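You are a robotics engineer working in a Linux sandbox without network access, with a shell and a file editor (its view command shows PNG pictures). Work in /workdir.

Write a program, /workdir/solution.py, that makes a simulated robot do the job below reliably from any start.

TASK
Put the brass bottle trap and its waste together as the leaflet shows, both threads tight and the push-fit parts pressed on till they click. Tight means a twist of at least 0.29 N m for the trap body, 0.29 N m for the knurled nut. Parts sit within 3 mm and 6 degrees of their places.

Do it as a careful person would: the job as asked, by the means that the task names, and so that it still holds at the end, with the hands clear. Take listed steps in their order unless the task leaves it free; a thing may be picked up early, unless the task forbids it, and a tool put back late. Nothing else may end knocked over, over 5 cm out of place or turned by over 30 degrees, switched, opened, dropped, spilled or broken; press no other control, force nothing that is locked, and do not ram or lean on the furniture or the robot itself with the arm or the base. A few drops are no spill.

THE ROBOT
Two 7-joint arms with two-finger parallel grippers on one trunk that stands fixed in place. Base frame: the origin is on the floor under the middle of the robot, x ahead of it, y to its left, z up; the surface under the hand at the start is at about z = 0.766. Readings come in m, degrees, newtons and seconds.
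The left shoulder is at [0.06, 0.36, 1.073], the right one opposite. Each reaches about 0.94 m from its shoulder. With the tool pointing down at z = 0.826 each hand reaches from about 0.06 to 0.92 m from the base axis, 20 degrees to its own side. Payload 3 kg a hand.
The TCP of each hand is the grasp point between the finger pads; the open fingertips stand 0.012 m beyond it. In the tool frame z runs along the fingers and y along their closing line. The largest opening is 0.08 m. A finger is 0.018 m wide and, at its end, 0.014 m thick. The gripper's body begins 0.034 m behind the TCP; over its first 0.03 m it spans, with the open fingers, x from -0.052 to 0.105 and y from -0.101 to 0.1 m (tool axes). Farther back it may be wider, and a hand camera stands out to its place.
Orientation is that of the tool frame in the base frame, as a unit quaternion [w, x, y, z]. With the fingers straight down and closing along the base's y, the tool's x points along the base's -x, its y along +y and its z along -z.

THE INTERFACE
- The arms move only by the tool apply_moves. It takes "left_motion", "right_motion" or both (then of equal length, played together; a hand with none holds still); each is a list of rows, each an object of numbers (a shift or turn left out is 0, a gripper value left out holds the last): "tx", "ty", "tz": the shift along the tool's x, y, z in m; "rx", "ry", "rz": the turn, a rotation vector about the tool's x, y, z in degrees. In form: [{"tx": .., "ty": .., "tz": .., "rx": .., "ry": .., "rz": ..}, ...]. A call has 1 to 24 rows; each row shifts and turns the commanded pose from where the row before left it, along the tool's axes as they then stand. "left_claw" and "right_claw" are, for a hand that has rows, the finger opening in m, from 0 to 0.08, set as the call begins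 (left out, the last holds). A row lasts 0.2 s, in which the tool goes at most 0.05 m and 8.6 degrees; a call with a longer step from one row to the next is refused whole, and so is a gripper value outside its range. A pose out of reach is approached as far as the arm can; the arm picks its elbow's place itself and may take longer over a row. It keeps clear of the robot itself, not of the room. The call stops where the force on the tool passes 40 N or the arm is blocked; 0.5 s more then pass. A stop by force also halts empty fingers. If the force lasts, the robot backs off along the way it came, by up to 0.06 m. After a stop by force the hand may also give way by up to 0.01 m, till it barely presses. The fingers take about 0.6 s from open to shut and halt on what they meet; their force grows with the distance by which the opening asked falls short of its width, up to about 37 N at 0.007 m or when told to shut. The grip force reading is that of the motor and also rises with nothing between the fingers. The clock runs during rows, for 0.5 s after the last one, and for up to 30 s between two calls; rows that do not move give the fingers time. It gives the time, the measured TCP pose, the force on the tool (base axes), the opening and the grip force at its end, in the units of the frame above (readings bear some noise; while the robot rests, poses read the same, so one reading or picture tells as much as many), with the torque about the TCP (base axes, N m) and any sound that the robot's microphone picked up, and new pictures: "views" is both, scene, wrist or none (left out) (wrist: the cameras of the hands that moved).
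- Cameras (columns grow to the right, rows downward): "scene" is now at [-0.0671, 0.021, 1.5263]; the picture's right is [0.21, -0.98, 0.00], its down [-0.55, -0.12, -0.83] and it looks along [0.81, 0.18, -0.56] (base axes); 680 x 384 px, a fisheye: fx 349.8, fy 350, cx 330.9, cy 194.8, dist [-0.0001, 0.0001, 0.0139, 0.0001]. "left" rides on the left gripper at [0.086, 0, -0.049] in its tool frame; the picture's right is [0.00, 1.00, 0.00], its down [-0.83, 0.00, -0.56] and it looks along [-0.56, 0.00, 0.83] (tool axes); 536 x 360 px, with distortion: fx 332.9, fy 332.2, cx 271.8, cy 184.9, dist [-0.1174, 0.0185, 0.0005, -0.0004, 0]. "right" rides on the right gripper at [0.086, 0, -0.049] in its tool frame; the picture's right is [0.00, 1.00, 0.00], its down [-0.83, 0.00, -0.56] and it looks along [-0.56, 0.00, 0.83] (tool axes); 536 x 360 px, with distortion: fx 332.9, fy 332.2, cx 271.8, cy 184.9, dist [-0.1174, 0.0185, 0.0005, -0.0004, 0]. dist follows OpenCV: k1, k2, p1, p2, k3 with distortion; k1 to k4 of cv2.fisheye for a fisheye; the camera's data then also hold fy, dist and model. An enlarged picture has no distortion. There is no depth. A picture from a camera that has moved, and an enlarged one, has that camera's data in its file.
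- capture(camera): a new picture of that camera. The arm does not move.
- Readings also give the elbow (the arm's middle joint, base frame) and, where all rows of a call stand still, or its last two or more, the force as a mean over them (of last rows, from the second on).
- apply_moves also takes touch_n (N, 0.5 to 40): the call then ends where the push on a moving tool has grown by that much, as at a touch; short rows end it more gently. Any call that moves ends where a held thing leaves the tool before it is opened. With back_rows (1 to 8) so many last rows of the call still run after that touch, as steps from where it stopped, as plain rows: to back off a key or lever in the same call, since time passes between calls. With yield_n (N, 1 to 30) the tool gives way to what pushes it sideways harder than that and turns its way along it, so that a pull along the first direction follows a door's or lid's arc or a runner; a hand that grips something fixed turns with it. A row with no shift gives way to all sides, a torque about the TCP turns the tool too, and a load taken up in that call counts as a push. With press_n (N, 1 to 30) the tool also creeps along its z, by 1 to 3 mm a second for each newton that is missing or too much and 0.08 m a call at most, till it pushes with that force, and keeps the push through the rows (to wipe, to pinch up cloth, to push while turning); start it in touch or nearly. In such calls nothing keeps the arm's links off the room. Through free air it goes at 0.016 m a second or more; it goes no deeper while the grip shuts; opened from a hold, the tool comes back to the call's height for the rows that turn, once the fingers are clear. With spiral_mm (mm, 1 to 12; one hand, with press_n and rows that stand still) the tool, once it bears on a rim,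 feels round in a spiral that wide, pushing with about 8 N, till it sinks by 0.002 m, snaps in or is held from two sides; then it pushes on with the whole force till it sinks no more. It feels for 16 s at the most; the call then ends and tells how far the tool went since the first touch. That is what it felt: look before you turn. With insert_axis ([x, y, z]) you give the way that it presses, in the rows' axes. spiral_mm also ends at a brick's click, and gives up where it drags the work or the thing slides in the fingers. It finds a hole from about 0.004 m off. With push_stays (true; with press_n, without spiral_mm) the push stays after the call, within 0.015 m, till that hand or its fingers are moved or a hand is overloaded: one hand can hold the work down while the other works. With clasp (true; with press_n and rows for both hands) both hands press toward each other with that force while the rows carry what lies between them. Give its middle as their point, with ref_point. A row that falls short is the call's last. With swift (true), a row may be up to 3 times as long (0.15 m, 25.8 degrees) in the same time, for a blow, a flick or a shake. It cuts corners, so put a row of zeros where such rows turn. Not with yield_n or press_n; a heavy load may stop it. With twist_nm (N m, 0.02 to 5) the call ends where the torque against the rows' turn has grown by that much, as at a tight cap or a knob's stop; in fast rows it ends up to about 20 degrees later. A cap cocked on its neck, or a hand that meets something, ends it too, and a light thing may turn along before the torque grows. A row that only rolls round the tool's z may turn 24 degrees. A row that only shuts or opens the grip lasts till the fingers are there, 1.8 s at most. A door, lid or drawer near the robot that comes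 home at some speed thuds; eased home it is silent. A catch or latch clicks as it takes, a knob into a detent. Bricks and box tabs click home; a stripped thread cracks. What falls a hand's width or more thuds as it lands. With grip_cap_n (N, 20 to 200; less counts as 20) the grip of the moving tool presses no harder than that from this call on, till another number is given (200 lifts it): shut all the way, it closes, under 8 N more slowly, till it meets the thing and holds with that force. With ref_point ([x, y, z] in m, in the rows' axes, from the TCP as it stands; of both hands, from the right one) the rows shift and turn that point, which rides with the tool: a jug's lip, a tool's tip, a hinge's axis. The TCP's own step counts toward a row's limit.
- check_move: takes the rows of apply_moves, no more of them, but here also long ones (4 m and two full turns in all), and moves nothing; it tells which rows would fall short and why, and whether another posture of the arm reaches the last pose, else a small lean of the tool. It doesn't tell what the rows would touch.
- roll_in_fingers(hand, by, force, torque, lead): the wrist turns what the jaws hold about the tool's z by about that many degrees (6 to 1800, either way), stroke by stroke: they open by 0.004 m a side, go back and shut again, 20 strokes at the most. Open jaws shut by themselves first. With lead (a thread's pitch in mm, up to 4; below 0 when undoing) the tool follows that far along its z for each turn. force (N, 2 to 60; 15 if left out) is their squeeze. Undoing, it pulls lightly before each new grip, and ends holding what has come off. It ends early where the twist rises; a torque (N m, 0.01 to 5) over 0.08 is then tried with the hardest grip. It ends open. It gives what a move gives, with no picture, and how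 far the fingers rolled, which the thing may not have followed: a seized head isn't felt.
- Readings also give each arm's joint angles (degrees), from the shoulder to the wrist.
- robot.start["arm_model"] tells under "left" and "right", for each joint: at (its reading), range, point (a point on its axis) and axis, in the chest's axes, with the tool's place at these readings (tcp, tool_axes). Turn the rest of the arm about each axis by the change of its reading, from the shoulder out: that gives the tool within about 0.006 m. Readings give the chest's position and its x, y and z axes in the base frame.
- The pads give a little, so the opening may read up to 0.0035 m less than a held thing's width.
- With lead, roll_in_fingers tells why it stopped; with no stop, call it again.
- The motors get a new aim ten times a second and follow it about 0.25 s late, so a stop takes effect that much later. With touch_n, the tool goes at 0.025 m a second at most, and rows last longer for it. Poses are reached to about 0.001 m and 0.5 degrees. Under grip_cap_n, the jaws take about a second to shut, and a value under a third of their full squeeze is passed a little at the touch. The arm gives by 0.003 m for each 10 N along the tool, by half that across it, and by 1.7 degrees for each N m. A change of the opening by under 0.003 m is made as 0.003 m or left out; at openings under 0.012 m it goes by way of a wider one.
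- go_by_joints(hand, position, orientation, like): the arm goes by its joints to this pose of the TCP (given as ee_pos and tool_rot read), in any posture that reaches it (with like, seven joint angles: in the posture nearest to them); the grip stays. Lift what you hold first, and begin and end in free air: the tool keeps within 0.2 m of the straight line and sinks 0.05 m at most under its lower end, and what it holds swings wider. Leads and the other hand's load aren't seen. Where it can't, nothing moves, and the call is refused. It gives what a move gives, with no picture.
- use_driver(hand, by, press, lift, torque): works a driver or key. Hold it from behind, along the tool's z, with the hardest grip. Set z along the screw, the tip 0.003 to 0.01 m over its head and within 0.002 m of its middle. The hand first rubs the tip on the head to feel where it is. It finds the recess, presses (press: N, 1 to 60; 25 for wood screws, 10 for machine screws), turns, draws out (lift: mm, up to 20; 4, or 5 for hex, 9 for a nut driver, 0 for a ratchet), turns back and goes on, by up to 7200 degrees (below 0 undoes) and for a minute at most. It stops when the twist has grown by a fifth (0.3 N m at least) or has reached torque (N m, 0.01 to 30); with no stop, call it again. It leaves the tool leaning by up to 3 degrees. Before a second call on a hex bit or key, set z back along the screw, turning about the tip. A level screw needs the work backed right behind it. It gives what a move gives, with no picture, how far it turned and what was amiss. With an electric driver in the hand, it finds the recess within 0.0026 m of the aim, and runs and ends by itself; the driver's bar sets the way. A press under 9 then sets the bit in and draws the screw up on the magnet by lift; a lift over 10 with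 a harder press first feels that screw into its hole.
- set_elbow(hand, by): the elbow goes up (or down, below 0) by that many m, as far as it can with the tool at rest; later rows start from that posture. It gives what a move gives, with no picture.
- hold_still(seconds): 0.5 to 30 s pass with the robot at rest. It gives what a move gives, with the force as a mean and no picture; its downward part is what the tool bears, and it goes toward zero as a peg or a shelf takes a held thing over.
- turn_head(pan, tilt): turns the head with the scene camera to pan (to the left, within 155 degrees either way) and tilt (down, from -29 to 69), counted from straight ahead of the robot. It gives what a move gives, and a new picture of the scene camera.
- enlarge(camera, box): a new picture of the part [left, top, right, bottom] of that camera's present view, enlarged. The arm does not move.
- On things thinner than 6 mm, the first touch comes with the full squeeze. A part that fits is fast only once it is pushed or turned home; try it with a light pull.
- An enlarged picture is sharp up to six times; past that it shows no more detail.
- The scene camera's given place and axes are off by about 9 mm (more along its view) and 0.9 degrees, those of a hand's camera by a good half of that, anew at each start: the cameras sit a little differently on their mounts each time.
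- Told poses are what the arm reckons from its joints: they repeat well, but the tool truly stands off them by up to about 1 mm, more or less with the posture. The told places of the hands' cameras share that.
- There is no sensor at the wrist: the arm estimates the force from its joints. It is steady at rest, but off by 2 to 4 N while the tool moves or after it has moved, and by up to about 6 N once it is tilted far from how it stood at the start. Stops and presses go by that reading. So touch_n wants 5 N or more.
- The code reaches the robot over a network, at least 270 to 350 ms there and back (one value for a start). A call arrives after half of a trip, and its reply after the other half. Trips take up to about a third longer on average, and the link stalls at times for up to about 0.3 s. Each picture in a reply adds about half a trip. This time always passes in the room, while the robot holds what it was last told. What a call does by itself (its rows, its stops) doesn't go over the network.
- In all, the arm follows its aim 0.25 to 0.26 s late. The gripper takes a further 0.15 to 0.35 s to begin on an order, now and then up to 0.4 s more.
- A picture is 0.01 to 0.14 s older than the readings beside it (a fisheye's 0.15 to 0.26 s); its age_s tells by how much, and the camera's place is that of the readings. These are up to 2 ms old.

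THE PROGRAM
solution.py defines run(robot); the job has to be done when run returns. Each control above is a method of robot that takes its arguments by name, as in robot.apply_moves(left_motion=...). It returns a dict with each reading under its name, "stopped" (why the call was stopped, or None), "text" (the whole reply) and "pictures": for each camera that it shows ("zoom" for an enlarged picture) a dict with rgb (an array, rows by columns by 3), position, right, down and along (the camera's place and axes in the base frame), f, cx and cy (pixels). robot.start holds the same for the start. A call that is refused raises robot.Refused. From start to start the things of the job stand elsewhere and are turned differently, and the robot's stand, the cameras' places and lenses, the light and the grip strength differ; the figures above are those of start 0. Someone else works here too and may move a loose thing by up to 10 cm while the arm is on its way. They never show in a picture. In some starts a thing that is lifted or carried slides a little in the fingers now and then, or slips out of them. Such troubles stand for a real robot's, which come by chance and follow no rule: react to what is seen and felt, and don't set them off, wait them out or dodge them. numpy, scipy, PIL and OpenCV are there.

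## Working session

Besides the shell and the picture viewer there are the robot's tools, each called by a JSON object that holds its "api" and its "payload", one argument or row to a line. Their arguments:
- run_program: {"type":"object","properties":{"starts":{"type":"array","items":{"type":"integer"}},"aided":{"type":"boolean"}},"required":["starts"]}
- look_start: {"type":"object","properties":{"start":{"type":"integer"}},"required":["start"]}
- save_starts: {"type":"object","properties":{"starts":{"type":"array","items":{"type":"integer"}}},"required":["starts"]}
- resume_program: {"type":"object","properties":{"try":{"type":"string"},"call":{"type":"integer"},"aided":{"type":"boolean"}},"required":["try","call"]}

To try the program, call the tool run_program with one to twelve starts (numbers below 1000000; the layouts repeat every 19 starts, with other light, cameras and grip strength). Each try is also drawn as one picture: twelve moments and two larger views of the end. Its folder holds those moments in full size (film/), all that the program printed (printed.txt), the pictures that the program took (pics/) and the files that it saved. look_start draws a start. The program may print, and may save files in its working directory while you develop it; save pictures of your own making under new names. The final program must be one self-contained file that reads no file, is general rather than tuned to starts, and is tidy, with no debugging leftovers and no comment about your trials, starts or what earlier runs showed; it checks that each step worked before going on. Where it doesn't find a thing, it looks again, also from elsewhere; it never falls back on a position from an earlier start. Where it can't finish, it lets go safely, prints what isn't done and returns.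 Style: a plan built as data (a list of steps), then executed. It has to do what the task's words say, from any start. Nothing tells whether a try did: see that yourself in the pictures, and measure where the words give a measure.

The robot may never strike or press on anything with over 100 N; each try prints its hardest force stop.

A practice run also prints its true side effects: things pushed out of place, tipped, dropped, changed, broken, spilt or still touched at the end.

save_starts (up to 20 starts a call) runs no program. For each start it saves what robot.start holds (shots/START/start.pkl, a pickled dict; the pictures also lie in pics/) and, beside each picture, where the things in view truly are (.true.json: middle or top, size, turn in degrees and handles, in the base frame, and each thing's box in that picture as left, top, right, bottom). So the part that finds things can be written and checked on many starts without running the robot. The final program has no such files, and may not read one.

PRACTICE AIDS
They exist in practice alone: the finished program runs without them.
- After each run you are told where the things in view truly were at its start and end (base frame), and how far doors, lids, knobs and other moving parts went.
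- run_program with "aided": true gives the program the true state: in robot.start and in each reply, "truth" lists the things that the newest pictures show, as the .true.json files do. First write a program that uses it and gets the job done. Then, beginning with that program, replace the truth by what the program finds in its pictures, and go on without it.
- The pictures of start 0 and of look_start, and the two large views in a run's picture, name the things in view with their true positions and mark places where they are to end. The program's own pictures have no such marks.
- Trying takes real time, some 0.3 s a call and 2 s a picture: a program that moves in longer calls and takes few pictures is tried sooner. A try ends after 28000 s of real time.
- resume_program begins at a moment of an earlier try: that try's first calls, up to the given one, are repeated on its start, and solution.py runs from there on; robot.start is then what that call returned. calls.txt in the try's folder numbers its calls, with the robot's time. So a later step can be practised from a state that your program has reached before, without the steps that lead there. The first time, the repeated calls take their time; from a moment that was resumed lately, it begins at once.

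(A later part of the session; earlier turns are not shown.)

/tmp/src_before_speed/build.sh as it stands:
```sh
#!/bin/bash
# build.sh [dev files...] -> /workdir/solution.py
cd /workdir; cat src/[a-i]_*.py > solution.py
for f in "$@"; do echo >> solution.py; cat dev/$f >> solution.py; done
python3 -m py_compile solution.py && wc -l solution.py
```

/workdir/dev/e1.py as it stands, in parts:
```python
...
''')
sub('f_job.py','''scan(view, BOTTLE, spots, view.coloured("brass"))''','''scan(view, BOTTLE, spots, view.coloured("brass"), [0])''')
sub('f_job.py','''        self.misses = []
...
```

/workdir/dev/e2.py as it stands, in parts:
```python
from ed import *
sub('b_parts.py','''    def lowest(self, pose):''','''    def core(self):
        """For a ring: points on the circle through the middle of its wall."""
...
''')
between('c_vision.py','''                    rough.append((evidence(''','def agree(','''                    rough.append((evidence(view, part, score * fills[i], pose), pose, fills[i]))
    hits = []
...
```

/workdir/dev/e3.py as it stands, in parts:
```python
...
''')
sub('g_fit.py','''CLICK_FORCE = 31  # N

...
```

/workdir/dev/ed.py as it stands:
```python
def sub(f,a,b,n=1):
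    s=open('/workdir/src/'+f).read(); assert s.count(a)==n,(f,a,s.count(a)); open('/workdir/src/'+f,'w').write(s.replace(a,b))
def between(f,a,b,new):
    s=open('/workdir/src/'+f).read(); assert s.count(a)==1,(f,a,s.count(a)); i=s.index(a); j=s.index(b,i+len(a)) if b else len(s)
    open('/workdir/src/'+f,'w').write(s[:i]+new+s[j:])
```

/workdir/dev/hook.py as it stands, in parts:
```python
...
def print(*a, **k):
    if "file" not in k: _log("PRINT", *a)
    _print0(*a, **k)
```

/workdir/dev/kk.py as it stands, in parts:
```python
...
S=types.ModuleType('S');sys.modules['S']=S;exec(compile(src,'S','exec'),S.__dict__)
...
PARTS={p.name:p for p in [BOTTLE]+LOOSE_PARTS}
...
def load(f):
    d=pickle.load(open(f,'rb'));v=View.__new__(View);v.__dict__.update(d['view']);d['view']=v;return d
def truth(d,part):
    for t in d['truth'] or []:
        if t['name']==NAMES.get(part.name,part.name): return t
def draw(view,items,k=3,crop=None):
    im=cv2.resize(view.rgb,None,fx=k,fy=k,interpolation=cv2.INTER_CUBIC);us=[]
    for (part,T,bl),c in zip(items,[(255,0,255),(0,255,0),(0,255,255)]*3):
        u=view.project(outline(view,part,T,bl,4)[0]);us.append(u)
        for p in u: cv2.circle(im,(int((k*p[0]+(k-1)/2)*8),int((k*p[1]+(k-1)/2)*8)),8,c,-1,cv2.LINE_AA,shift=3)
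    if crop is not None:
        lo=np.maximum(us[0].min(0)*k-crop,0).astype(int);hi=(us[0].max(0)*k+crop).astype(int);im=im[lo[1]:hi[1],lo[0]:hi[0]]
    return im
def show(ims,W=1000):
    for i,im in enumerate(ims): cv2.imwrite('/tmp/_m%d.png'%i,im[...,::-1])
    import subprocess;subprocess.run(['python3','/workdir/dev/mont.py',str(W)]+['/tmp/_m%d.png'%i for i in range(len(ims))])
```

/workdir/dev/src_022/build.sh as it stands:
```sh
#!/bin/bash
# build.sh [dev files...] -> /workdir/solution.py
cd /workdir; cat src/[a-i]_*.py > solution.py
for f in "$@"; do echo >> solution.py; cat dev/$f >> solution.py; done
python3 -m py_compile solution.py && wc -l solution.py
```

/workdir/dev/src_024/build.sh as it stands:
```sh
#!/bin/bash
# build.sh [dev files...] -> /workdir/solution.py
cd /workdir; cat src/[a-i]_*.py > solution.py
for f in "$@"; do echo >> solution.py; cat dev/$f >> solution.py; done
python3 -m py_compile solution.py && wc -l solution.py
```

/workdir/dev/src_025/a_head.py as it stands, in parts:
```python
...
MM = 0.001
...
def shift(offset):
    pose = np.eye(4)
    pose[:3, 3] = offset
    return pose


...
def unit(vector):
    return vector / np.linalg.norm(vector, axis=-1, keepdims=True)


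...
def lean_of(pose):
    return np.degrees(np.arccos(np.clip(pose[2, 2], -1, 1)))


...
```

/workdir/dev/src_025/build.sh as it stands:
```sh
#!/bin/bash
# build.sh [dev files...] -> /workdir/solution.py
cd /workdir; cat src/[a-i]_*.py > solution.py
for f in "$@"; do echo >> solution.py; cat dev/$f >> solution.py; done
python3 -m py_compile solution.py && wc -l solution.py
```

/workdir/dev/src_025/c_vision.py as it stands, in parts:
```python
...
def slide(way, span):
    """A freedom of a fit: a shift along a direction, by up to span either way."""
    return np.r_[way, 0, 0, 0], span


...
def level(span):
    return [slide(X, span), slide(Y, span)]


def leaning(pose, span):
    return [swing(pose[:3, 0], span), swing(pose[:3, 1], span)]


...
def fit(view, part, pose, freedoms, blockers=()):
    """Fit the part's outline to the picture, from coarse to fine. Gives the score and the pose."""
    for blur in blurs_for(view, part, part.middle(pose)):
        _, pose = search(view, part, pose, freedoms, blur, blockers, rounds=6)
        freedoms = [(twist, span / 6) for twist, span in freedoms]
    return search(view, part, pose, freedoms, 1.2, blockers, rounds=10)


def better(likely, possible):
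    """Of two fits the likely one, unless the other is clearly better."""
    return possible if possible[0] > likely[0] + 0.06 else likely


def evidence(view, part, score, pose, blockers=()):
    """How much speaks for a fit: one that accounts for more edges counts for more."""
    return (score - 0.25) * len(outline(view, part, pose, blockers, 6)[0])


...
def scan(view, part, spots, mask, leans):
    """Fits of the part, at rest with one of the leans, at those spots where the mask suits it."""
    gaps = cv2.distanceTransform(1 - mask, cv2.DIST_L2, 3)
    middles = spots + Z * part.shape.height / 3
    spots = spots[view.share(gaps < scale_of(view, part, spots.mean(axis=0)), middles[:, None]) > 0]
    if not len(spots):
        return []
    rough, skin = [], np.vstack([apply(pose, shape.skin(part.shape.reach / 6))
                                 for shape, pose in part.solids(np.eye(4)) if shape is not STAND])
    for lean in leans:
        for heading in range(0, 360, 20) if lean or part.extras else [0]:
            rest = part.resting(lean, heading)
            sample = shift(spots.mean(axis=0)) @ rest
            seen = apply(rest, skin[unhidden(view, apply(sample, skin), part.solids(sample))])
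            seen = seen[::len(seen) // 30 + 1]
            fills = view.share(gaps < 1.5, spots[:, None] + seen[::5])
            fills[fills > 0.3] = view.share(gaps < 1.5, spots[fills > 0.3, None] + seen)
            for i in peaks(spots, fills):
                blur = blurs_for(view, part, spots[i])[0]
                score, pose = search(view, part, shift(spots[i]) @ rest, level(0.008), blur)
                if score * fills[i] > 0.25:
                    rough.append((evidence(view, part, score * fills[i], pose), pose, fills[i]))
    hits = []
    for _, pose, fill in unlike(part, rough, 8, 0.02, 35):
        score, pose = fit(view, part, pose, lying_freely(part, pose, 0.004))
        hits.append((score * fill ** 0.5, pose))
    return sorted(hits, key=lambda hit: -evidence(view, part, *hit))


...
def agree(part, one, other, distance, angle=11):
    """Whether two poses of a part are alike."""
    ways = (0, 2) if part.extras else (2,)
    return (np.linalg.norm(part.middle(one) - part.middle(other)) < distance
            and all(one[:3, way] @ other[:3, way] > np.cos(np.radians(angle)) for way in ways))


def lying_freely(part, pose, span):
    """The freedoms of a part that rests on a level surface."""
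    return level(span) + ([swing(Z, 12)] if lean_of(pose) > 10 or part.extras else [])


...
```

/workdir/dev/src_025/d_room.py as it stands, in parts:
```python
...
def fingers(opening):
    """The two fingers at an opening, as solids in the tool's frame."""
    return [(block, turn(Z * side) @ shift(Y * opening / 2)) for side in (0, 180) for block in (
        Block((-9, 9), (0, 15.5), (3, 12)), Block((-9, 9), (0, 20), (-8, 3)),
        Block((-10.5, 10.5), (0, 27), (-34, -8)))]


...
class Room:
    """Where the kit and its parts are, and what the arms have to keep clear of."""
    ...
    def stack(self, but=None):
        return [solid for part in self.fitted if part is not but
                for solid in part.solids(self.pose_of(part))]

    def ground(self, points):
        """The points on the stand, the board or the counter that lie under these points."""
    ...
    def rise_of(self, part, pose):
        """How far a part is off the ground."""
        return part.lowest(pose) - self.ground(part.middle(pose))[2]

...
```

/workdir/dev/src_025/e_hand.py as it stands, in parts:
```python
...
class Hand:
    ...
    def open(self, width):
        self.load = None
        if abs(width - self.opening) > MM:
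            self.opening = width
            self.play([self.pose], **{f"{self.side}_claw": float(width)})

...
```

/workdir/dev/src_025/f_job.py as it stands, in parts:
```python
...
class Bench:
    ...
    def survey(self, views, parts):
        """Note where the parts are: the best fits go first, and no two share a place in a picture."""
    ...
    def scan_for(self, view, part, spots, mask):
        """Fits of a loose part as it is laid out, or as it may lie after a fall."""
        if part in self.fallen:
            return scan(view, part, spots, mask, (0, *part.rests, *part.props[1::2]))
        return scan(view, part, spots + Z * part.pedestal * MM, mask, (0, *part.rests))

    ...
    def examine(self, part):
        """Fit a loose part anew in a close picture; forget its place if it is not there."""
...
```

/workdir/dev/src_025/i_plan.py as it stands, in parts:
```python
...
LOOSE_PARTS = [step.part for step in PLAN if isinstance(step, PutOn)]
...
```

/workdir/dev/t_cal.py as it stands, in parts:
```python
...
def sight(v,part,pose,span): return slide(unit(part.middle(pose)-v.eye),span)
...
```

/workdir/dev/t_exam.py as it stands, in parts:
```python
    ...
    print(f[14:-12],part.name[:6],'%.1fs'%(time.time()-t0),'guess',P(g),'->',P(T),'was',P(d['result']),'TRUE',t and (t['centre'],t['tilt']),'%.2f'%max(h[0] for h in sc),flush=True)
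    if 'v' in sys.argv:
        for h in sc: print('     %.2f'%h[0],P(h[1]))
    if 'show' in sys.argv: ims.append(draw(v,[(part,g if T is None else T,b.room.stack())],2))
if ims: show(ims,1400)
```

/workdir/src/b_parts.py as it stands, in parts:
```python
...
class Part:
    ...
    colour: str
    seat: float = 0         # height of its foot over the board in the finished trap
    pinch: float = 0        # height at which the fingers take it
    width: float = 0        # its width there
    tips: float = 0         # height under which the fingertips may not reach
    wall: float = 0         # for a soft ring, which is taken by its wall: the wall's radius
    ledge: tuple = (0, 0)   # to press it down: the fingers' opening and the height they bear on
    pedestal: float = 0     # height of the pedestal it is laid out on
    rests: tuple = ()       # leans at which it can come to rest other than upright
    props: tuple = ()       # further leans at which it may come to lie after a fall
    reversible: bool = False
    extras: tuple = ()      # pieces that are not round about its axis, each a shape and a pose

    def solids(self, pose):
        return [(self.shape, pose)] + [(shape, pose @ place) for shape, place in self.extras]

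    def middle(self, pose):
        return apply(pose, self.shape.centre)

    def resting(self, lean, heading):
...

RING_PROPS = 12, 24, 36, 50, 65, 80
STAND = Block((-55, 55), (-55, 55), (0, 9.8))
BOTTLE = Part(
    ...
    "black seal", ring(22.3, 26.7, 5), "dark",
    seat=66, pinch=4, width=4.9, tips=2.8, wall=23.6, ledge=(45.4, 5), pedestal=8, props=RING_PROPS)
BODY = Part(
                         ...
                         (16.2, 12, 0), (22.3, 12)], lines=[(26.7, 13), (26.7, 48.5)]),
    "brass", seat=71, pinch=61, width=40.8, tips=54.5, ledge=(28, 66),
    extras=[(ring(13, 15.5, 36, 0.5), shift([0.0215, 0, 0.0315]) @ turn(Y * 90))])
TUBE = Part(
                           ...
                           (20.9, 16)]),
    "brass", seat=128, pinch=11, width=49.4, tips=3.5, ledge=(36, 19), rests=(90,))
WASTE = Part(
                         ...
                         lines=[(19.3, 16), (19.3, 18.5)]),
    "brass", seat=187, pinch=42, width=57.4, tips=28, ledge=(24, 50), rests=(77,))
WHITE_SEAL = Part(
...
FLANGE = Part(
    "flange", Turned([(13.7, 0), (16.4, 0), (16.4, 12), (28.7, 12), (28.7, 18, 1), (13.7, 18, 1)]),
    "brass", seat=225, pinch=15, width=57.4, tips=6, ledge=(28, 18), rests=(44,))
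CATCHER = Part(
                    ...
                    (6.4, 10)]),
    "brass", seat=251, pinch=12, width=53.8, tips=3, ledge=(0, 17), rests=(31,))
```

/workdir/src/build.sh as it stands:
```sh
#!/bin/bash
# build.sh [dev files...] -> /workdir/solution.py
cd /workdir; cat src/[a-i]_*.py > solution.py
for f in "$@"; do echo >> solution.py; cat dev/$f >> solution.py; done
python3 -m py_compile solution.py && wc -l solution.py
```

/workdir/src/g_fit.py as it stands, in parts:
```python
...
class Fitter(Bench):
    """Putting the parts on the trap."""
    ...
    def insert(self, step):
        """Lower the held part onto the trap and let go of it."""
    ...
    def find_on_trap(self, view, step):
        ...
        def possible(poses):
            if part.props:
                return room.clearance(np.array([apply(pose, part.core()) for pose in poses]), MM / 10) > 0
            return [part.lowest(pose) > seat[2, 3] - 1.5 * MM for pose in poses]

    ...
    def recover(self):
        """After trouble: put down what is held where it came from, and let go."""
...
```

```bash
cd /workdir; python3 - <<'E'
import sys; sys.path.insert(0,'dev')
from ed import *
sub('b_parts.py','''    rests: tuple = ()       # leans at which it can come to rest other than upright
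    props: tuple = ()       # further leans at which it may come to lie after a fall
''','''    rests: tuple = ()       # leans at which it can come to rest other than upright
    falls: tuple = ()       # further leans at which it may come to lie after a fall
    hooks: tuple = ()       # for a ring: leans at which it may hook on the trap's rim
''')
sub('b_parts.py','RING_PROPS = 12, 24, 36, 50, 65, 80\n','RING = dict(pedestal=8, falls=(24, 50, 80), hooks=(12, 24, 36, 50, 65, 80))\n')
sub('b_parts.py','pedestal=8, props=RING_PROPS','**RING',3)
sub('b_parts.py','ledge=(28, 66),\n','ledge=(28, 66), falls=(15,),\n')
sub('b_parts.py','ledge=(36, 19), rests=(90,))','ledge=(36, 19), rests=(90,), falls=(22, 158, 180))')
sub('b_parts.py','rests=(77,))','rests=(77,), falls=(15, 180))')
sub('b_parts.py','rests=(44,))','rests=(44,), falls=(15, 30, 158, 180))')
sub('b_parts.py','rests=(31,))','rests=(31,), falls=(15, 54, 158, 180))')
sub('g_fit.py','part.props','part.hooks',3)
sub('f_job.py','*part.props[1::2]','*part.falls')
sub('c_vision.py','if lean or part.extras else [0]','if lean % 180 or part.extras else [0]')
sub('c_vision.py','if lean_of(pose) > 10 or part.extras','if 10 < lean_of(pose) < 170 or part.extras')
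E
cat > dev/t_fall.py <<'E'
from kk import *
import sys,time
cv2.setNumThreads(1)
class H:
    def __init__(s,st,v): s.st=st;s.v=v
    def solids(s): return [(a,s.st['tool']@p) for a,p in fingers(s.st['width'])]
    def look(s,*a): return s.v
P=lambda part,T:None if T is None else '%s l%.0f'%((part.middle(T)*1e3).round(),lean_of(T))
ims=[]
for run in sys.argv[1].split(','):
    ov=[load(f) for f in sorted(glob.glob('/workdir/runs/027_start%s/k*_over.pkl'%run))]
    st=ov[0]['state']
    for name in sys.argv[2].split(','):
        fs=[f for f in sorted(glob.glob('/workdir/runs/027_start%s/k*_fallen.pkl'%run)) if name in load(f)['part']]
        if not fs: continue
        d=load(fs[0]);part=PARTS[d['part']];t=truth(d,part)
        if t['tilt']==0 and 'all' not in sys.argv: continue
        b=Fitter.__new__(Fitter);b.room=Room(st['kit']);b.misses=[];b.fallen={part}
        b.room.loose={}
        alike=[o for o in LOOSE_PARTS if o.colour==part.colour]
        b.fallen=set(o for o in alike if (truth(ov[0],o) or {}).get('tilt')) | {part}
        t0=time.time();b.survey([o['view'] for o in ov],alike)
        g=b.room.loose.get(part);te=truth(ov[-1],part)
        print(run,part.name,'TRUE',t['centre'],t['tilt'],'end',te and (te['centre'],te['tilt']),'survey',P(part,g),'%.1fs'%(time.time()-t0),flush=True)
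        if g is None or np.linalg.norm(part.middle(g)-t['centre'])>0.025: g=shift(b.room.ground(np.array(t['centre'])))
        for f in fs:
            d=load(f);v=d['view'];b.room.loose={part:g};b.hand=H(d['state'],v);sc=[]
            def ff(*a,**k):
                h=fit(*a,**k);sc.append(h);return h
            S.fit=ff;t0=time.time();T=b.examine(part);S.fit=fit
            print('      examine',P(part,T),'%.2f'%max(h[0] for h in sc),'%.1fs'%(time.time()-t0),flush=True)
            if T is not None: g=T
            ims.append(draw(v,[(part,g,b.room.stack())],2,crop=60))
if ims: show(ims,1400)
E
cd dev; (timeout 550 python3 t_fall.py 0,3,5,6 nut,waste,flange,dome,trap > /tmp/a.txt 2>&1; cp /workdir/pics/s.png /workdir/pics/s1.png) ; cat /tmp/a.txt
```

```text
0 flange TRUE [0.548, -0.133, 0.79] 30 end ([0.548, -0.133, 0.79], 30) survey [ 552. -135.  791.] l30 83.5s
      examine [ 549. -133.  791.] l30 0.72 0.3s
      examine [ 548. -133.  791.] l30 0.72 0.3s
3 waste body TRUE [0.555, -0.186, 0.8] 180 end ([0.555, -0.186, 0.8], 180) survey [ 558. -185.  800.] l180 89.4s
      examine [ 555. -186.  800.] l180 0.64 0.3s
      examine [ 555. -187.  800.] l180 0.68 0.3s
3 flange TRUE [0.554, -0.187, 0.83] 28 end ([0.554, -0.187, 0.83], 28) survey [ 593. -197.  791.] l30 93.3s
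      examine None 0.41 4.0s
      examine None 0.40 4.4s
3 dome TRUE [0.607, -0.247, 0.795] 54 end ([0.607, -0.247, 0.795], 54) survey [ 607. -246.  796.] l54 94.4s
      examine [ 607. -247.  796.] l54 0.71 0.2s
      examine [ 607. -247.  796.] l54 0.73 0.2s
5 waste body TRUE [0.557, -0.065, 0.79] 77 end ([0.557, -0.065, 0.79], 77) survey [552. -63. 790.] l77 70.0s
      examine [557. -64. 790.] l77 0.59 0.5s
      examine [556. -64. 790.] l77 0.62 0.3s
5 flange TRUE [0.657, -0.168, 0.793] 48 end ([0.656, -0.168, 0.793], 48) survey [ 653. -169.  792.] l44 62.3s
      examine [ 658. -166.  792.] l44 0.63 1.9s
      examine None 0.56 1.2s
```

```bash
cd /workdir/dev; python3 - <<'E'
import re
s=open('t_fall.py').read()
s=s.replace("t0=time.time();b.survey([o['view'] for o in ov],alike)","t0=time.time()\n        if 'survey' in sys.argv: b.survey([o['view'] for o in ov],alike)")
s=s.replace("            if T is not None: g=T","            if 'v' in sys.argv:\n                for h in sc: print('           %.2f'%h[0],P(part,h[1]),'ev %.0f'%evidence(v,part,*h))\n            if T is not None: g=T")
open('t_fall.py','w').write(s)
E
timeout 550 python3 t_fall.py 0,3,5,6,7,8,9,10 nut,waste,flange,dome,trap,catcher
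```

```text
0 flange TRUE [0.548, -0.133, 0.79] 30 end ([0.548, -0.133, 0.79], 30) survey None 0.0s
      examine [ 549. -134.  790.] l29 0.68 0.3s
      examine [ 548. -133.  790.] l29 0.72 0.3s
3 waste body TRUE [0.555, -0.186, 0.8] 180 end ([0.555, -0.186, 0.8], 180) survey None 0.0s
      examine [ 555. -186.  800.] l180 0.64 2.7s
      examine [ 555. -187.  800.] l180 0.68 0.3s
3 flange TRUE [0.554, -0.187, 0.83] 28 end ([0.554, -0.187, 0.83], 28) survey None 0.0s
      examine None 0.41 3.8s
      examine None 0.40 4.3s
3 dome TRUE [0.607, -0.247, 0.795] 54 end ([0.607, -0.247, 0.795], 54) survey None 0.0s
      examine [ 607. -247.  796.] l54 0.71 2.8s
      examine [ 607. -247.  796.] l54 0.73 0.2s
5 waste body TRUE [0.557, -0.065, 0.79] 77 end ([0.557, -0.065, 0.79], 77) survey None 0.0s
      examine [557. -64. 790.] l77 0.59 1.3s
      examine [556. -64. 790.] l77 0.62 0.3s
5 flange TRUE [0.657, -0.168, 0.793] 48 end ([0.656, -0.168, 0.793], 48) survey None 0.0s
      examine [ 658. -166.  792.] l44 0.63 1.6s
      examine None 0.56 1.4s
6 knurled nut TRUE [0.66, 0.064, 0.795] 153 end ([0.66, 0.064, 0.795], 153) survey None 0.0s
      examine [659.  62. 796.] l153 0.71 3.4s
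      examine [658.  62. 796.] l153 0.68 0.4s
7 trap body TRUE [0.631, 0.096, 0.817] 14 end ([0.631, 0.096, 0.817], 14) survey None 0.0s
      examine [628. 112. 813.] l13 0.48 3.7s
      examine [631. 111. 813.] l15 0.54 4.0s
8 waste body TRUE [0.604, -0.085, 0.8] 180 end ([0.604, -0.085, 0.8], 180) survey None 0.0s
      examine [605. -85. 800.] l180 0.62 2.6s
      examine [605. -85. 800.] l180 0.62 0.3s
8 flange TRUE [0.6, -0.174, 0.794] 158 end ([0.6, -0.174, 0.794], 158) survey None 0.0s
      examine [ 601. -173.  794.] l158 0.65 3.0s
      examine [ 600. -174.  794.] l158 0.65 0.3s
9 knurled nut TRUE [0.661, 0.006, 0.792] 160 end ([0.601, 0.033, 0.788], 169) survey None 0.0s
      examine [660.   7. 793.] l158 0.70 3.0s
      examine [660.   7. 793.] l158 0.66 0.3s
9 waste body TRUE [0.476, 0.038, 0.791] 77 end ([0.476, 0.038, 0.791], 77) survey None 0.0s
      examine [476.  38. 791.] l77 0.65 1.5s
      examine [476.  38. 791.] l77 0.62 0.3s
10 dome TRUE [0.598, -0.051, 0.784] 6 end ([0.598, -0.051, 0.784], 6) survey None 0.0s
      examine [599. -52. 784.] l0 0.84 0.2s
      examine [599. -51. 784.] l4 0.80 0.2s
10 hair catcher TRUE [0.599, -0.015, 0.786] 109 end ([0.6, -0.015, 0.786], 108) survey None 0.0s
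      examine None 0.55 0.9s
      examine None 0.21 0.6s
```

```bash
cd /workdir/dev; timeout 550 python3 t_fall.py 5,10 flange,catcher v
```

```text
5 flange TRUE [0.657, -0.168, 0.793] 48 end ([0.656, -0.168, 0.793], 48) survey None 0.0s
      examine [ 658. -166.  792.] l44 0.63 1.7s
           0.25 [ 639. -184.  784.] l0 ev -0
           0.47 [ 633. -189.  788.] l13 ev 56
           0.51 [ 658. -166.  792.] l44 ev 73
           0.51 [ 658. -166.  792.] l44 ev 73
           0.63 [ 658. -167.  790.] l47 ev 108
      examine None 0.56 1.4s
           0.46 [ 658. -165.  792.] l44 ev 60
           0.56 [ 658. -165.  789.] l47 ev 87
           0.47 [ 658. -165.  792.] l44 ev 62
           0.46 [ 658. -165.  792.] l44 ev 61
           0.56 [ 658. -165.  789.] l47 ev 87
10 hair catcher TRUE [0.599, -0.015, 0.786] 109 end ([0.6, -0.015, 0.786], 108) survey None 0.0s
      examine None 0.55 0.9s
           0.32 [598.  -9. 794.] l0 ev 20
           0.32 [597.  -9. 803.] l14 ev 21
           0.47 [600. -15. 787.] l108 ev 40
           0.32 [598.  -9. 794.] l0 ev 20
           0.48 [600. -15. 787.] l108 ev 40
           0.55 [605. -16. 775.] l110 ev 52
           0.32 [598.  -9. 794.] l0 ev 20
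           0.32 [598.  -9. 799.] l15 ev 22
      examine None 0.21 0.6s
           0.20 [603.  -1. 794.] l0 ev -13
           0.21 [607.   3. 788.] l4 ev -9
```

View /workdir/pics/s.png

```text
read_image /workdir/pics/s.png failed: ret.returncode=1, ret.stderr=b'convert: the picture is 1400x5600 pixels; each side may be at most 4096\n'
```

```bash
cd /workdir/dev; timeout 550 python3 t_fall.py 10,7 catcher,trap >/dev/null; python3 -c "
import cv2;im=cv2.imread('/workdir/pics/s.png');print(im.shape);k=min(1,1400/im.shape[0]);cv2.imwrite('/workdir/pics/s.png',cv2.resize(im,None,fx=k,fy=k,interpolation=cv2.INTER_AREA))"; cat mont.py
```

```text
(5600, 1400, 3)
import sys,cv2,numpy as np
W=int(sys.argv[1]);ims=[cv2.imread(f) for f in sys.argv[2:]];cols=max(1,2040//W);out=[]
H=max(int(i.shape[0]*W/max(i.shape[1],i.shape[0])) for i in ims)
for i in ims:
    k=W/max(i.shape[:2]);i=cv2.resize(i,None,fx=k,fy=k,interpolation=cv2.INTER_AREA)[:H,:W];c=np.zeros((H,W,3),np.uint8);c[:i.shape[0],:i.shape[1]]=i;out.append(c)
cols=min(cols,len(out))
while len(out)%cols: out.append(0*out[0])
cv2.imwrite('/workdir/pics/s.png',np.vstack([np.hstack(out[i:i+cols]) for i in range(0,len(out),cols)]))
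```

View /workdir/pics/s.png

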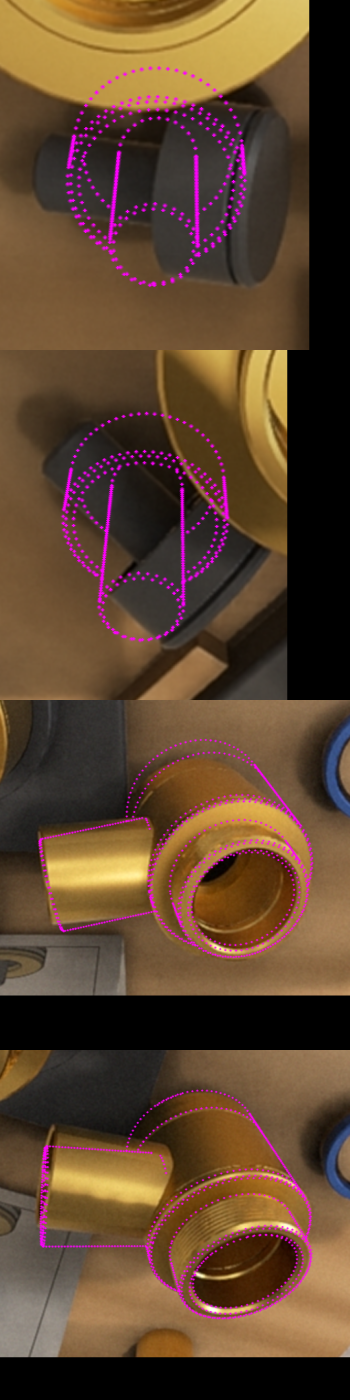

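```bash
cd /workdir; python3 - <<'E'
import sys; sys.path.insert(0,'dev')
from ed import *
between('f_job.py','''            depth = slide(unit(part.middle(pose) - view.eye), 0.014)''','''        aloft =''','''            sight = unit(part.middle(pose) - view.eye)
            rating, free = fit(view, part, pose, level(0.003) + [slide(sight, 0.014)] + leaning(pose, 8), blockers)
            sunk = max(0, -room.rise_of(part, free))
            free = pose if agree(part, pose, free, 0.0035, 4) else shift(sight * sunk / sight[2]) @ free
            return (score, pose) if sunk > 4 * MM else better((score, pose), (rating, free))

''')
E
cd dev; sed -i 's/show(ims,1400)/show(ims,400)/' t_fall.py; timeout 550 python3 t_fall.py 5,10 flange,catcher;  timeout 500 python3 t_exam.py '026_start21[12]/*' all | cut -c1-170; ./sm.sh 026_start212 250 330; grep -n "" /workdir/runs/026_start212/calls.txt | sed -n 288,300p | cut -c1-200
```

```text
5 flange TRUE [0.657, -0.168, 0.793] 48 end ([0.656, -0.168, 0.793], 48) survey None 0.0s
      examine [ 658. -166.  792.] l44 0.63 1.7s
      examine [ 658. -165.  792.] l44 0.56 0.5s
10 hair catcher TRUE [0.599, -0.015, 0.786] 109 end ([0.6, -0.015, 0.786], 108) survey None 0.0s
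      examine None 0.55 0.9s
      examine None 0.21 0.6s
026_start211/k0035 black  0.3s guess [524.1 258.  785.3] l0 -> [526.8 258.2 785.3] l0 was [526.8 258.2 785.3] l0 TRUE None 0.78
026_start211/k0037 black  0.4s guess [526.8 258.2 785.3] l0 -> [526.4 258.6 785.3] l0 was [526.4 258.6 785.3] l0 TRUE None 0.77
026_start211/k0054 trap b 2.7s guess [679.4 288.1 807.8] l0 -> [682.  288.8 807.8] l0 was [682.  288.8 807.8] l0 TRUE None 0.64
026_start211/k0056 trap b 2.9s guess [682.  288.8 807.8] l0 -> [682.  288.6 807.8] l0 was [682.  288.6 807.8] l0 TRUE None 0.64
026_start211/k0058 trap b 3.0s guess [682.  288.6 807.8] l0 -> [682.1 288.9 807.8] l0 was [682.1 288.9 807.8] l0 TRUE None 0.65
026_start211/k0113 inlet  0.3s guess [426.1  86.1 781.5] l90 -> [427.6  88.2 781.5] l90 was [427.6  88.2 781.5] l90 TRUE None 0.82
026_start211/k0115 inlet  0.3s guess [427.6  88.2 781.5] l90 -> [427.7  88.5 781.5] l90 was [427.7  88.5 781.5] l90 TRUE None 0.82
026_start211/k0138 blue w 0.4s guess [600.5 268.1 786.2] l0 -> [603.3 269.  786.2] l0 was [603.3 269.  786.2] l0 TRUE None 0.82
026_start211/k0140 blue w 0.3s guess [603.3 269.  786.2] l0 -> [603.4 268.4 786.2] l0 was [603.4 268.4 786.2] l0 TRUE None 0.78
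026_start211/k0156 knurle 0.3s guess [620.3 -66.7 784.3] l0 -> [620.5 -64.8 784.3] l0 was [620.5 -64.8 784.3] l0 TRUE None 0.71
026_start211/k0158 knurle 0.4s guess [620.5 -64.8 784.3] l0 -> [620.5 -64.8 784.3] l0 was [620.5 -64.8 784.3] l0 TRUE None 0.72
026_start211/k0251 waste  0.4s guess [531.7  -1.6 799.8] l0 -> [533.2   0.  799.8] l0 was [533.2   0.  799.8] l0 TRUE None 0.62
026_start211/k0253 waste  0.5s guess [533.2   0.  799.8] l0 -> [533.7   0.3 799.8] l0 was [533.7   0.3 799.8] l0 TRUE None 0.58
026_start211/k0270 white  0.3s guess [532.7 -92.  785.8] l0 -> [533.  -90.  785.8] l0 was [533.  -90.  785.8] l0 TRUE None 0.83
026_start211/k0272 white  0.3s guess [533.  -90.  785.8] l0 -> [533.6 -89.9 785.8] l0 was [533.6 -89.9 785.8] l0 TRUE None 0.81
026_start211/k0291 flange 0.4s guess [ 533.7 -183.2  783.8] l0 -> [ 533.5 -179.9  783.8] l0 was [ 533.5 -179.9  783.8] l0 TRUE None 0.64
026_start211/k0293 flange 0.4s guess [ 533.5 -179.9  783.8] l0 -> [ 534.  -180.1  783.8] l0 was [ 534.  -180.1  783.8] l0 TRUE None 0.69
026_start211/k0313 hair c 0.4s guess [617.2   8.2 792.8] l0 -> [618.4  10.1 792.8] l0 was [618.4  10.1 792.8] l0 TRUE None 0.64
026_start211/k0315 hair c 0.3s guess [618.4  10.1 792.8] l0 -> [618.8   9.6 792.8] l0 was [618.8   9.6 792.8] l0 TRUE None 0.60
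026_start211/k0332 dome 0.3s guess [ 621.9 -157.6  783.3] l0 -> [ 621.2 -154.5  783.3] l0 was [ 621.2 -154.5  783.3] l0 TRUE None 0.75
026_start211/k0334 dome 0.3s guess [ 621.2 -154.5  783.3] l0 -> [ 622.2 -154.7  783.3] l0 was [ 622.2 -154.7  783.3] l0 TRUE None 0.75
026_start212/k0035 black  0.3s guess [525.3 111.1 785.4] l0 -> [529.7 109.9 785.4] l0 was [529.7 109.9 785.4] l0 TRUE None 0.73
026_start212/k0037 black  0.3s guess [529.7 109.9 785.4] l0 -> [529.8 110.6 785.4] l0 was [529.8 110.6 785.4] l0 TRUE None 0.71
026_start212/k0054 trap b 2.9s guess [686.3 144.5 807.9] l0 -> [685.8 139.6 807.9] l0 was [685.8 139.6 807.9] l0 TRUE None 0.59
026_start212/k0056 trap b 2.8s guess [685.8 139.6 807.9] l0 -> [685.5 139.5 807.9] l0 was [685.5 139.5 807.9] l0 TRUE None 0.62
026_start212/k0058 trap b 2.8s guess [685.5 139.5 807.9] l0 -> [684.6 140.  807.9] l0 was [684.6 140.  807.9] l0 TRUE None 0.61
026_start212/k0118 inlet  0.3s guess [763.4  89.3 829.9] l0 -> [760.3  81.5 829.9] l0 was [760.3  81.5 829.9] l0 TRUE None 0.76
026_start212/k0120 inlet  0.3s guess [760.3  81.5 829.9] l0 -> [760.5  81.7 829.9] l0 was [760.5  81.7 829.9] l0 TRUE None 0.76
026_start212/k0140 blue w 0.3s guess [604.5 122.5 786.3] l0 -> [607.4 120.3 786.3] l0 was [607.4 120.3 786.3] l0 TRUE None 0.79
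026_start212/k0142 blue w 0.7s guess [607.4 120.3 786.3] l0 -> [606.9 120.3 786.3] l0 was [606.9 120.3 786.3] l0 TRUE None 0.78
026_start212/k0158 knurle 0.4s guess [ 625.1 -217.1  784.4] l0 -> [ 620.3 -215.3  784.4] l0 was [ 620.3 -215.3  784.4] l0 TRUE None 0.72
026_start212/k0160 knurle 0.4s guess [ 620.3 -215.3  784.4] l0 -> [ 619.8 -215.5  784.4] l0 was [ 619.8 -215.5  784.4] l0 TRUE None 0.74
026_start212/k0246 waste  0.4s guess [ 534.9 -152.5  799.9] l0 -> [ 533.3 -150.8  799.9] l0 was [ 533.3 -150.8  799.9] l0 TRUE None 0.61
026_start212/k0248 waste  0.5s guess [ 533.3 -150.8  799.9] l0 -> [ 533.7 -150.3  799.9] l0 was [ 533.7 -150.3  799.9] l0 TRUE None 0.63
026_start212/k0267 white  0.3s guess [ 535.3 -243.   785.9] l0 -> [ 533.  -240.4  785.9] l0 was [ 533.  -240.4  785.9] l0 TRUE None 0.85
026_start212/k0269 white  0.4s guess [ 533.  -240.4  785.9] l0 -> [ 532.9 -240.9  785.9] l0 was [ 532.9 -240.9  785.9] l0 TRUE None 0.82
026_start212/k0287 flange 0.4s guess [ 536.5 -334.4  783.9] l0 -> [ 533.5 -330.4  783.9] l0 was [ 533.5 -330.4  783.9] l0 TRUE None 0.66
026_start212/k0289 flange 0.4s guess [ 533.5 -330.4  783.9] l0 -> [ 532.5 -330.8  783.9] l0 was [ 532.5 -330.8  783.9] l0 TRUE None 0.68
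026_start212/k0319 hair c 0.3s guess [ 621.9 -141.3  792.9] l0 -> [ 618.5 -140.7  792.9] l0 was [ 618.5 -140.7  792.9] l0 TRUE None 0.62
026_start212/k0321 hair c 0.3s guess [ 618.5 -140.7  792.9] l0 -> [ 618.2 -140.5  792.9] l0 was [ 618.2 -140.5  792.9] l0 TRUE None 0.58
026_start212/k0338 dome 0.3s guess [ 626.7 -308.6  783.4] l0 -> [ 620.6 -305.5  783.4] l0 was [ 620.6 -305.5  783.4] l0 TRUE None 0.75
026_start212/k0340 dome 0.3s guess [ 620.6 -305.5  783.4] l0 -> [ 620.4 -305.4  783.4] l0 was [ 620.4 -305.4  783.4] l0 TRUE None 0.72
L.58(1.4) LU.60(0.1,1d) (snap) L.55(1.1) I.63(l0.0,h187.0) 
[262 t643 c187] white seal: E.85 E.82 L.57(0.7) LU.56(1.4,1d) L.61(0.8) I.72(l0.0,h231.6) 
[283 t684 c199] flange on: E.66 E.68 (thud) <<294 it slipped out of the fingers>> L.53(1.3) I.50!None L.47(1.5) I.56(l0.0,h225.0) L.46(0.8) PRESS False L.47(1.5) I.55(l0.0,h225.0) L.45(1.4) PRESS False L.48(0.9) I.55(l0.0,h225.0) 
[315 t761 c225] hair catcher: E.62 E.58 L.40(0.0) LU.67(0.4,2d) 288:288 699.6 s apply_moves
289:289 700.0 s enlarge
290:290 701.6 s apply_moves
291:291 703.8 s apply_moves
292:292 705.8 s apply_moves
293:293 707.2 s apply_moves
294:294 710.7 s apply_moves
295:295 711.9 s apply_moves
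296:296 714.7 s apply_moves
297:297 718.8 s go_by_joints
298:298 719.1 s enlarge
299:299 726.8 s go_by_joints
300:300 727.1 s enlarge
```

```bash
cd /workdir; awk '$1>=288 && $1<=296' runs/026_start212/log.txt | cut -c1-260; cat > dev/res.py <<'E'
# ================================================================ development: resume right after a slip
_RESUME = ("026_start212", 12)
_load1 = _load
def _load(p):
    _load1(p)
    p.hand = hand = p.hands[1]
    for h in p.hands: h.pose = h.measured
    hand.opening = 0.0
    pose = p.room.loose.pop(FLANGE)
    p.origin = FLANGE, pose, shift(pose[:3, 3]) @ shift(-hand.pose[:3, 3]) @ hand.pose, hand.joints
    p.recover()
E
src/build.sh hook.py res.py
```

```text
 288   700     apply r 2  [ 533.9 -330.   818.5] y20.1 l0.1 F [-1.2, -1.7, 1.3] M [0.22, -0.23, -0.07] w71.1 q [  8  17  -4 142   4  22 -19]  
 289   700 EXAMINE flange 0.67 0.68 mid [ 532.51 -330.79  783.9 ] lean 0.0 head 0.0 foot 774.9 
 290   702     apply r 1  [ 533.  -330.3  819.1] y20.1 l0.1 F [-0.8, -1.3, 0.7] M [0.17, -0.12, 0.04] w71.1 q [  8  16  -4 142   4  22 -19]  
 291   704     apply r 7 {'touch_n': 7} [ 532.3 -330.4  792.7] y20.1 l0.1 F [0.2, -0.8, 0.4] M [0.11, -0.05, 0.11] w71.1 q [  8  21  -3 141   4  18 -20]  
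 292   706     apply r 1 {'grip_cap_n': 200, '_claw': 0.0} [ 532.1 -330.5  792.6] y20.1 l0.1 F [0.3, -1.0, 0.5] M [0.12, 0.05, 0.17] w56.6 q [  8  21  -4 141   4  18 -20]  
 293   707     apply r 3  [ 532.6 -330.9  822.9] y20.1 l0.1 F [-0.4, -1.1, -3.0] M [0.29, -0.04, 0.05] w56.6 q [  8  16  -4 142   3  22 -19]  
 294   711     apply r 5  [ 532.5 -331.1 1022.5] y20.0 l0.1 F [0.4, -1.3, 0.5] M [0.22, -0.16, 0.04] w0.0 q [  8  -9  -5 137  -1  53 -16] stopped in row 5 (right hand): the held thing left the tool; the comma ['heard: thud']
 294   711 line_up TROUBLE it slipped out of the fingers
 294   711 PRINT Trying to put the flange on the waste body till it clicks: it slipped out of the fingers
 295   712     apply r 1 {'_claw': 0.01} [ 532.4 -330.9 1022.7] y20.0 l0.1 F [0.3, -1.5, 0.7] M [0.26, -0.18, 0.04] w9.9 q [  8  -9  -5 137  -1  53 -16]  
 296   715     apply r 3 {'touch_n': 12} [ 531.9 -330.6 1072.9] y20.0 l0.1 F [0.3, -1.4, -1.3] M [0.19, -0.19, 0.05] w9.9 q [  8 -13  -4 132  -1  60 -16]  
1986 solution.py
```

{"api": "resume_program", "payload": {
  "try": "026_start212",
  "call": 294
}}

```text
start 212: the program ran to its end; ended at 873 s after 71 calls; force stops 0; side effects: none; picture: runs/028_start212/film.png
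truly, at the start (base frame, m): black seal middle [0.528, 0.11, 0.785], turned -90.0 degrees; inlet tube middle [0.758, 0.085, 0.83], turned -90.0 degrees; blue washer middle [0.605, 0.12, 0.786], turned -90.0 degrees; white seal middle [0.533, -0.24, 0.786], turned -90.0 degrees; hair catcher middle [0.618, -0.14, 0.793], turned -90.0 degrees; trap body middle [0.683, 0.124, 0.808], turned -90.0 degrees; knurled nut middle [0.62, -0.215, 0.784], turned -90.0 degrees; waste body middle [0.533, -0.15, 0.8], turned -90.0 degrees; waste flange middle [0.533, -0.33, 0.784], turned -90.0 degrees; waste dome middle [0.62, -0.305, 0.783], turned -90.0 degrees; wad of toilet paper middle [0.53, 0.238, 0.783], turned 8.0 degrees; lid middle [0.6, 0.31, 0.814], turned -90.0 degrees; wad of toilet paper middle [0.624, 0.228, 0.785], turned 121.0 degrees; face cream jar middle [0.6, 0.31, 0.791], turned -90.0 degrees; bottle trap leaflet middle [0.735, -0.185, 0.923], turned -90.0 degrees; trap bottle middle [0.583, -0.025, 0.816], turned -90.0 degrees
truly, at the end (base frame, m): black seal middle [0.583, -0.026, 0.843], turned -91.0 degrees; inlet tube middle [0.584, -0.026, 0.923], turned -82.0 degrees; blue washer middle [0.583, -0.026, 0.915], turned 171.0 degrees; white seal middle [0.583, -0.025, 1.009], turned -78.0 degrees; hair catcher middle [0.584, -0.026, 1.018], turned -2.0 degrees; trap body middle [0.584, -0.041, 0.879], turned -89.0 degrees; knurled nut middle [0.584, -0.026, 0.912], turned -61.0 degrees; waste body middle [0.584, -0.026, 0.987], turned 49.0 degrees; waste flange middle [0.584, -0.026, 1.009], turned 30.0 degrees; waste dome middle [0.584, -0.026, 1.035], turned -49.0 degrees; toothbrush middle [0.52, 0.38, 0.774], turned 92.0 degrees; lid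 middle [0.6, 0.31, 0.814], turned -90.0 degrees; wad of toilet paper middle [0.53, 0.238, 0.783], turned 8.0 degrees; sponge middle [0.54, 0.58, 0.782]; face cream jar middle [0.6, 0.31, 0.791], turned -90.0 degrees; nail brush middle [0.62, 0.46, 0.783], turned -100.0 degrees
truly, parts that move: top centre drawer slides from 0 (shut) to 420 (open) mm: 0 at the start, 0 to 0 on the way, 0 at the end
The trap is put together.
```

```bash
cd /workdir; src/build.sh hook.py; rm -rf dev/src_029; cp -r src dev/src_029; df -h /workdir | tail -1
```

```text
1974 solution.py
/dev/vda        252G  5.9G   76G   8% /
```

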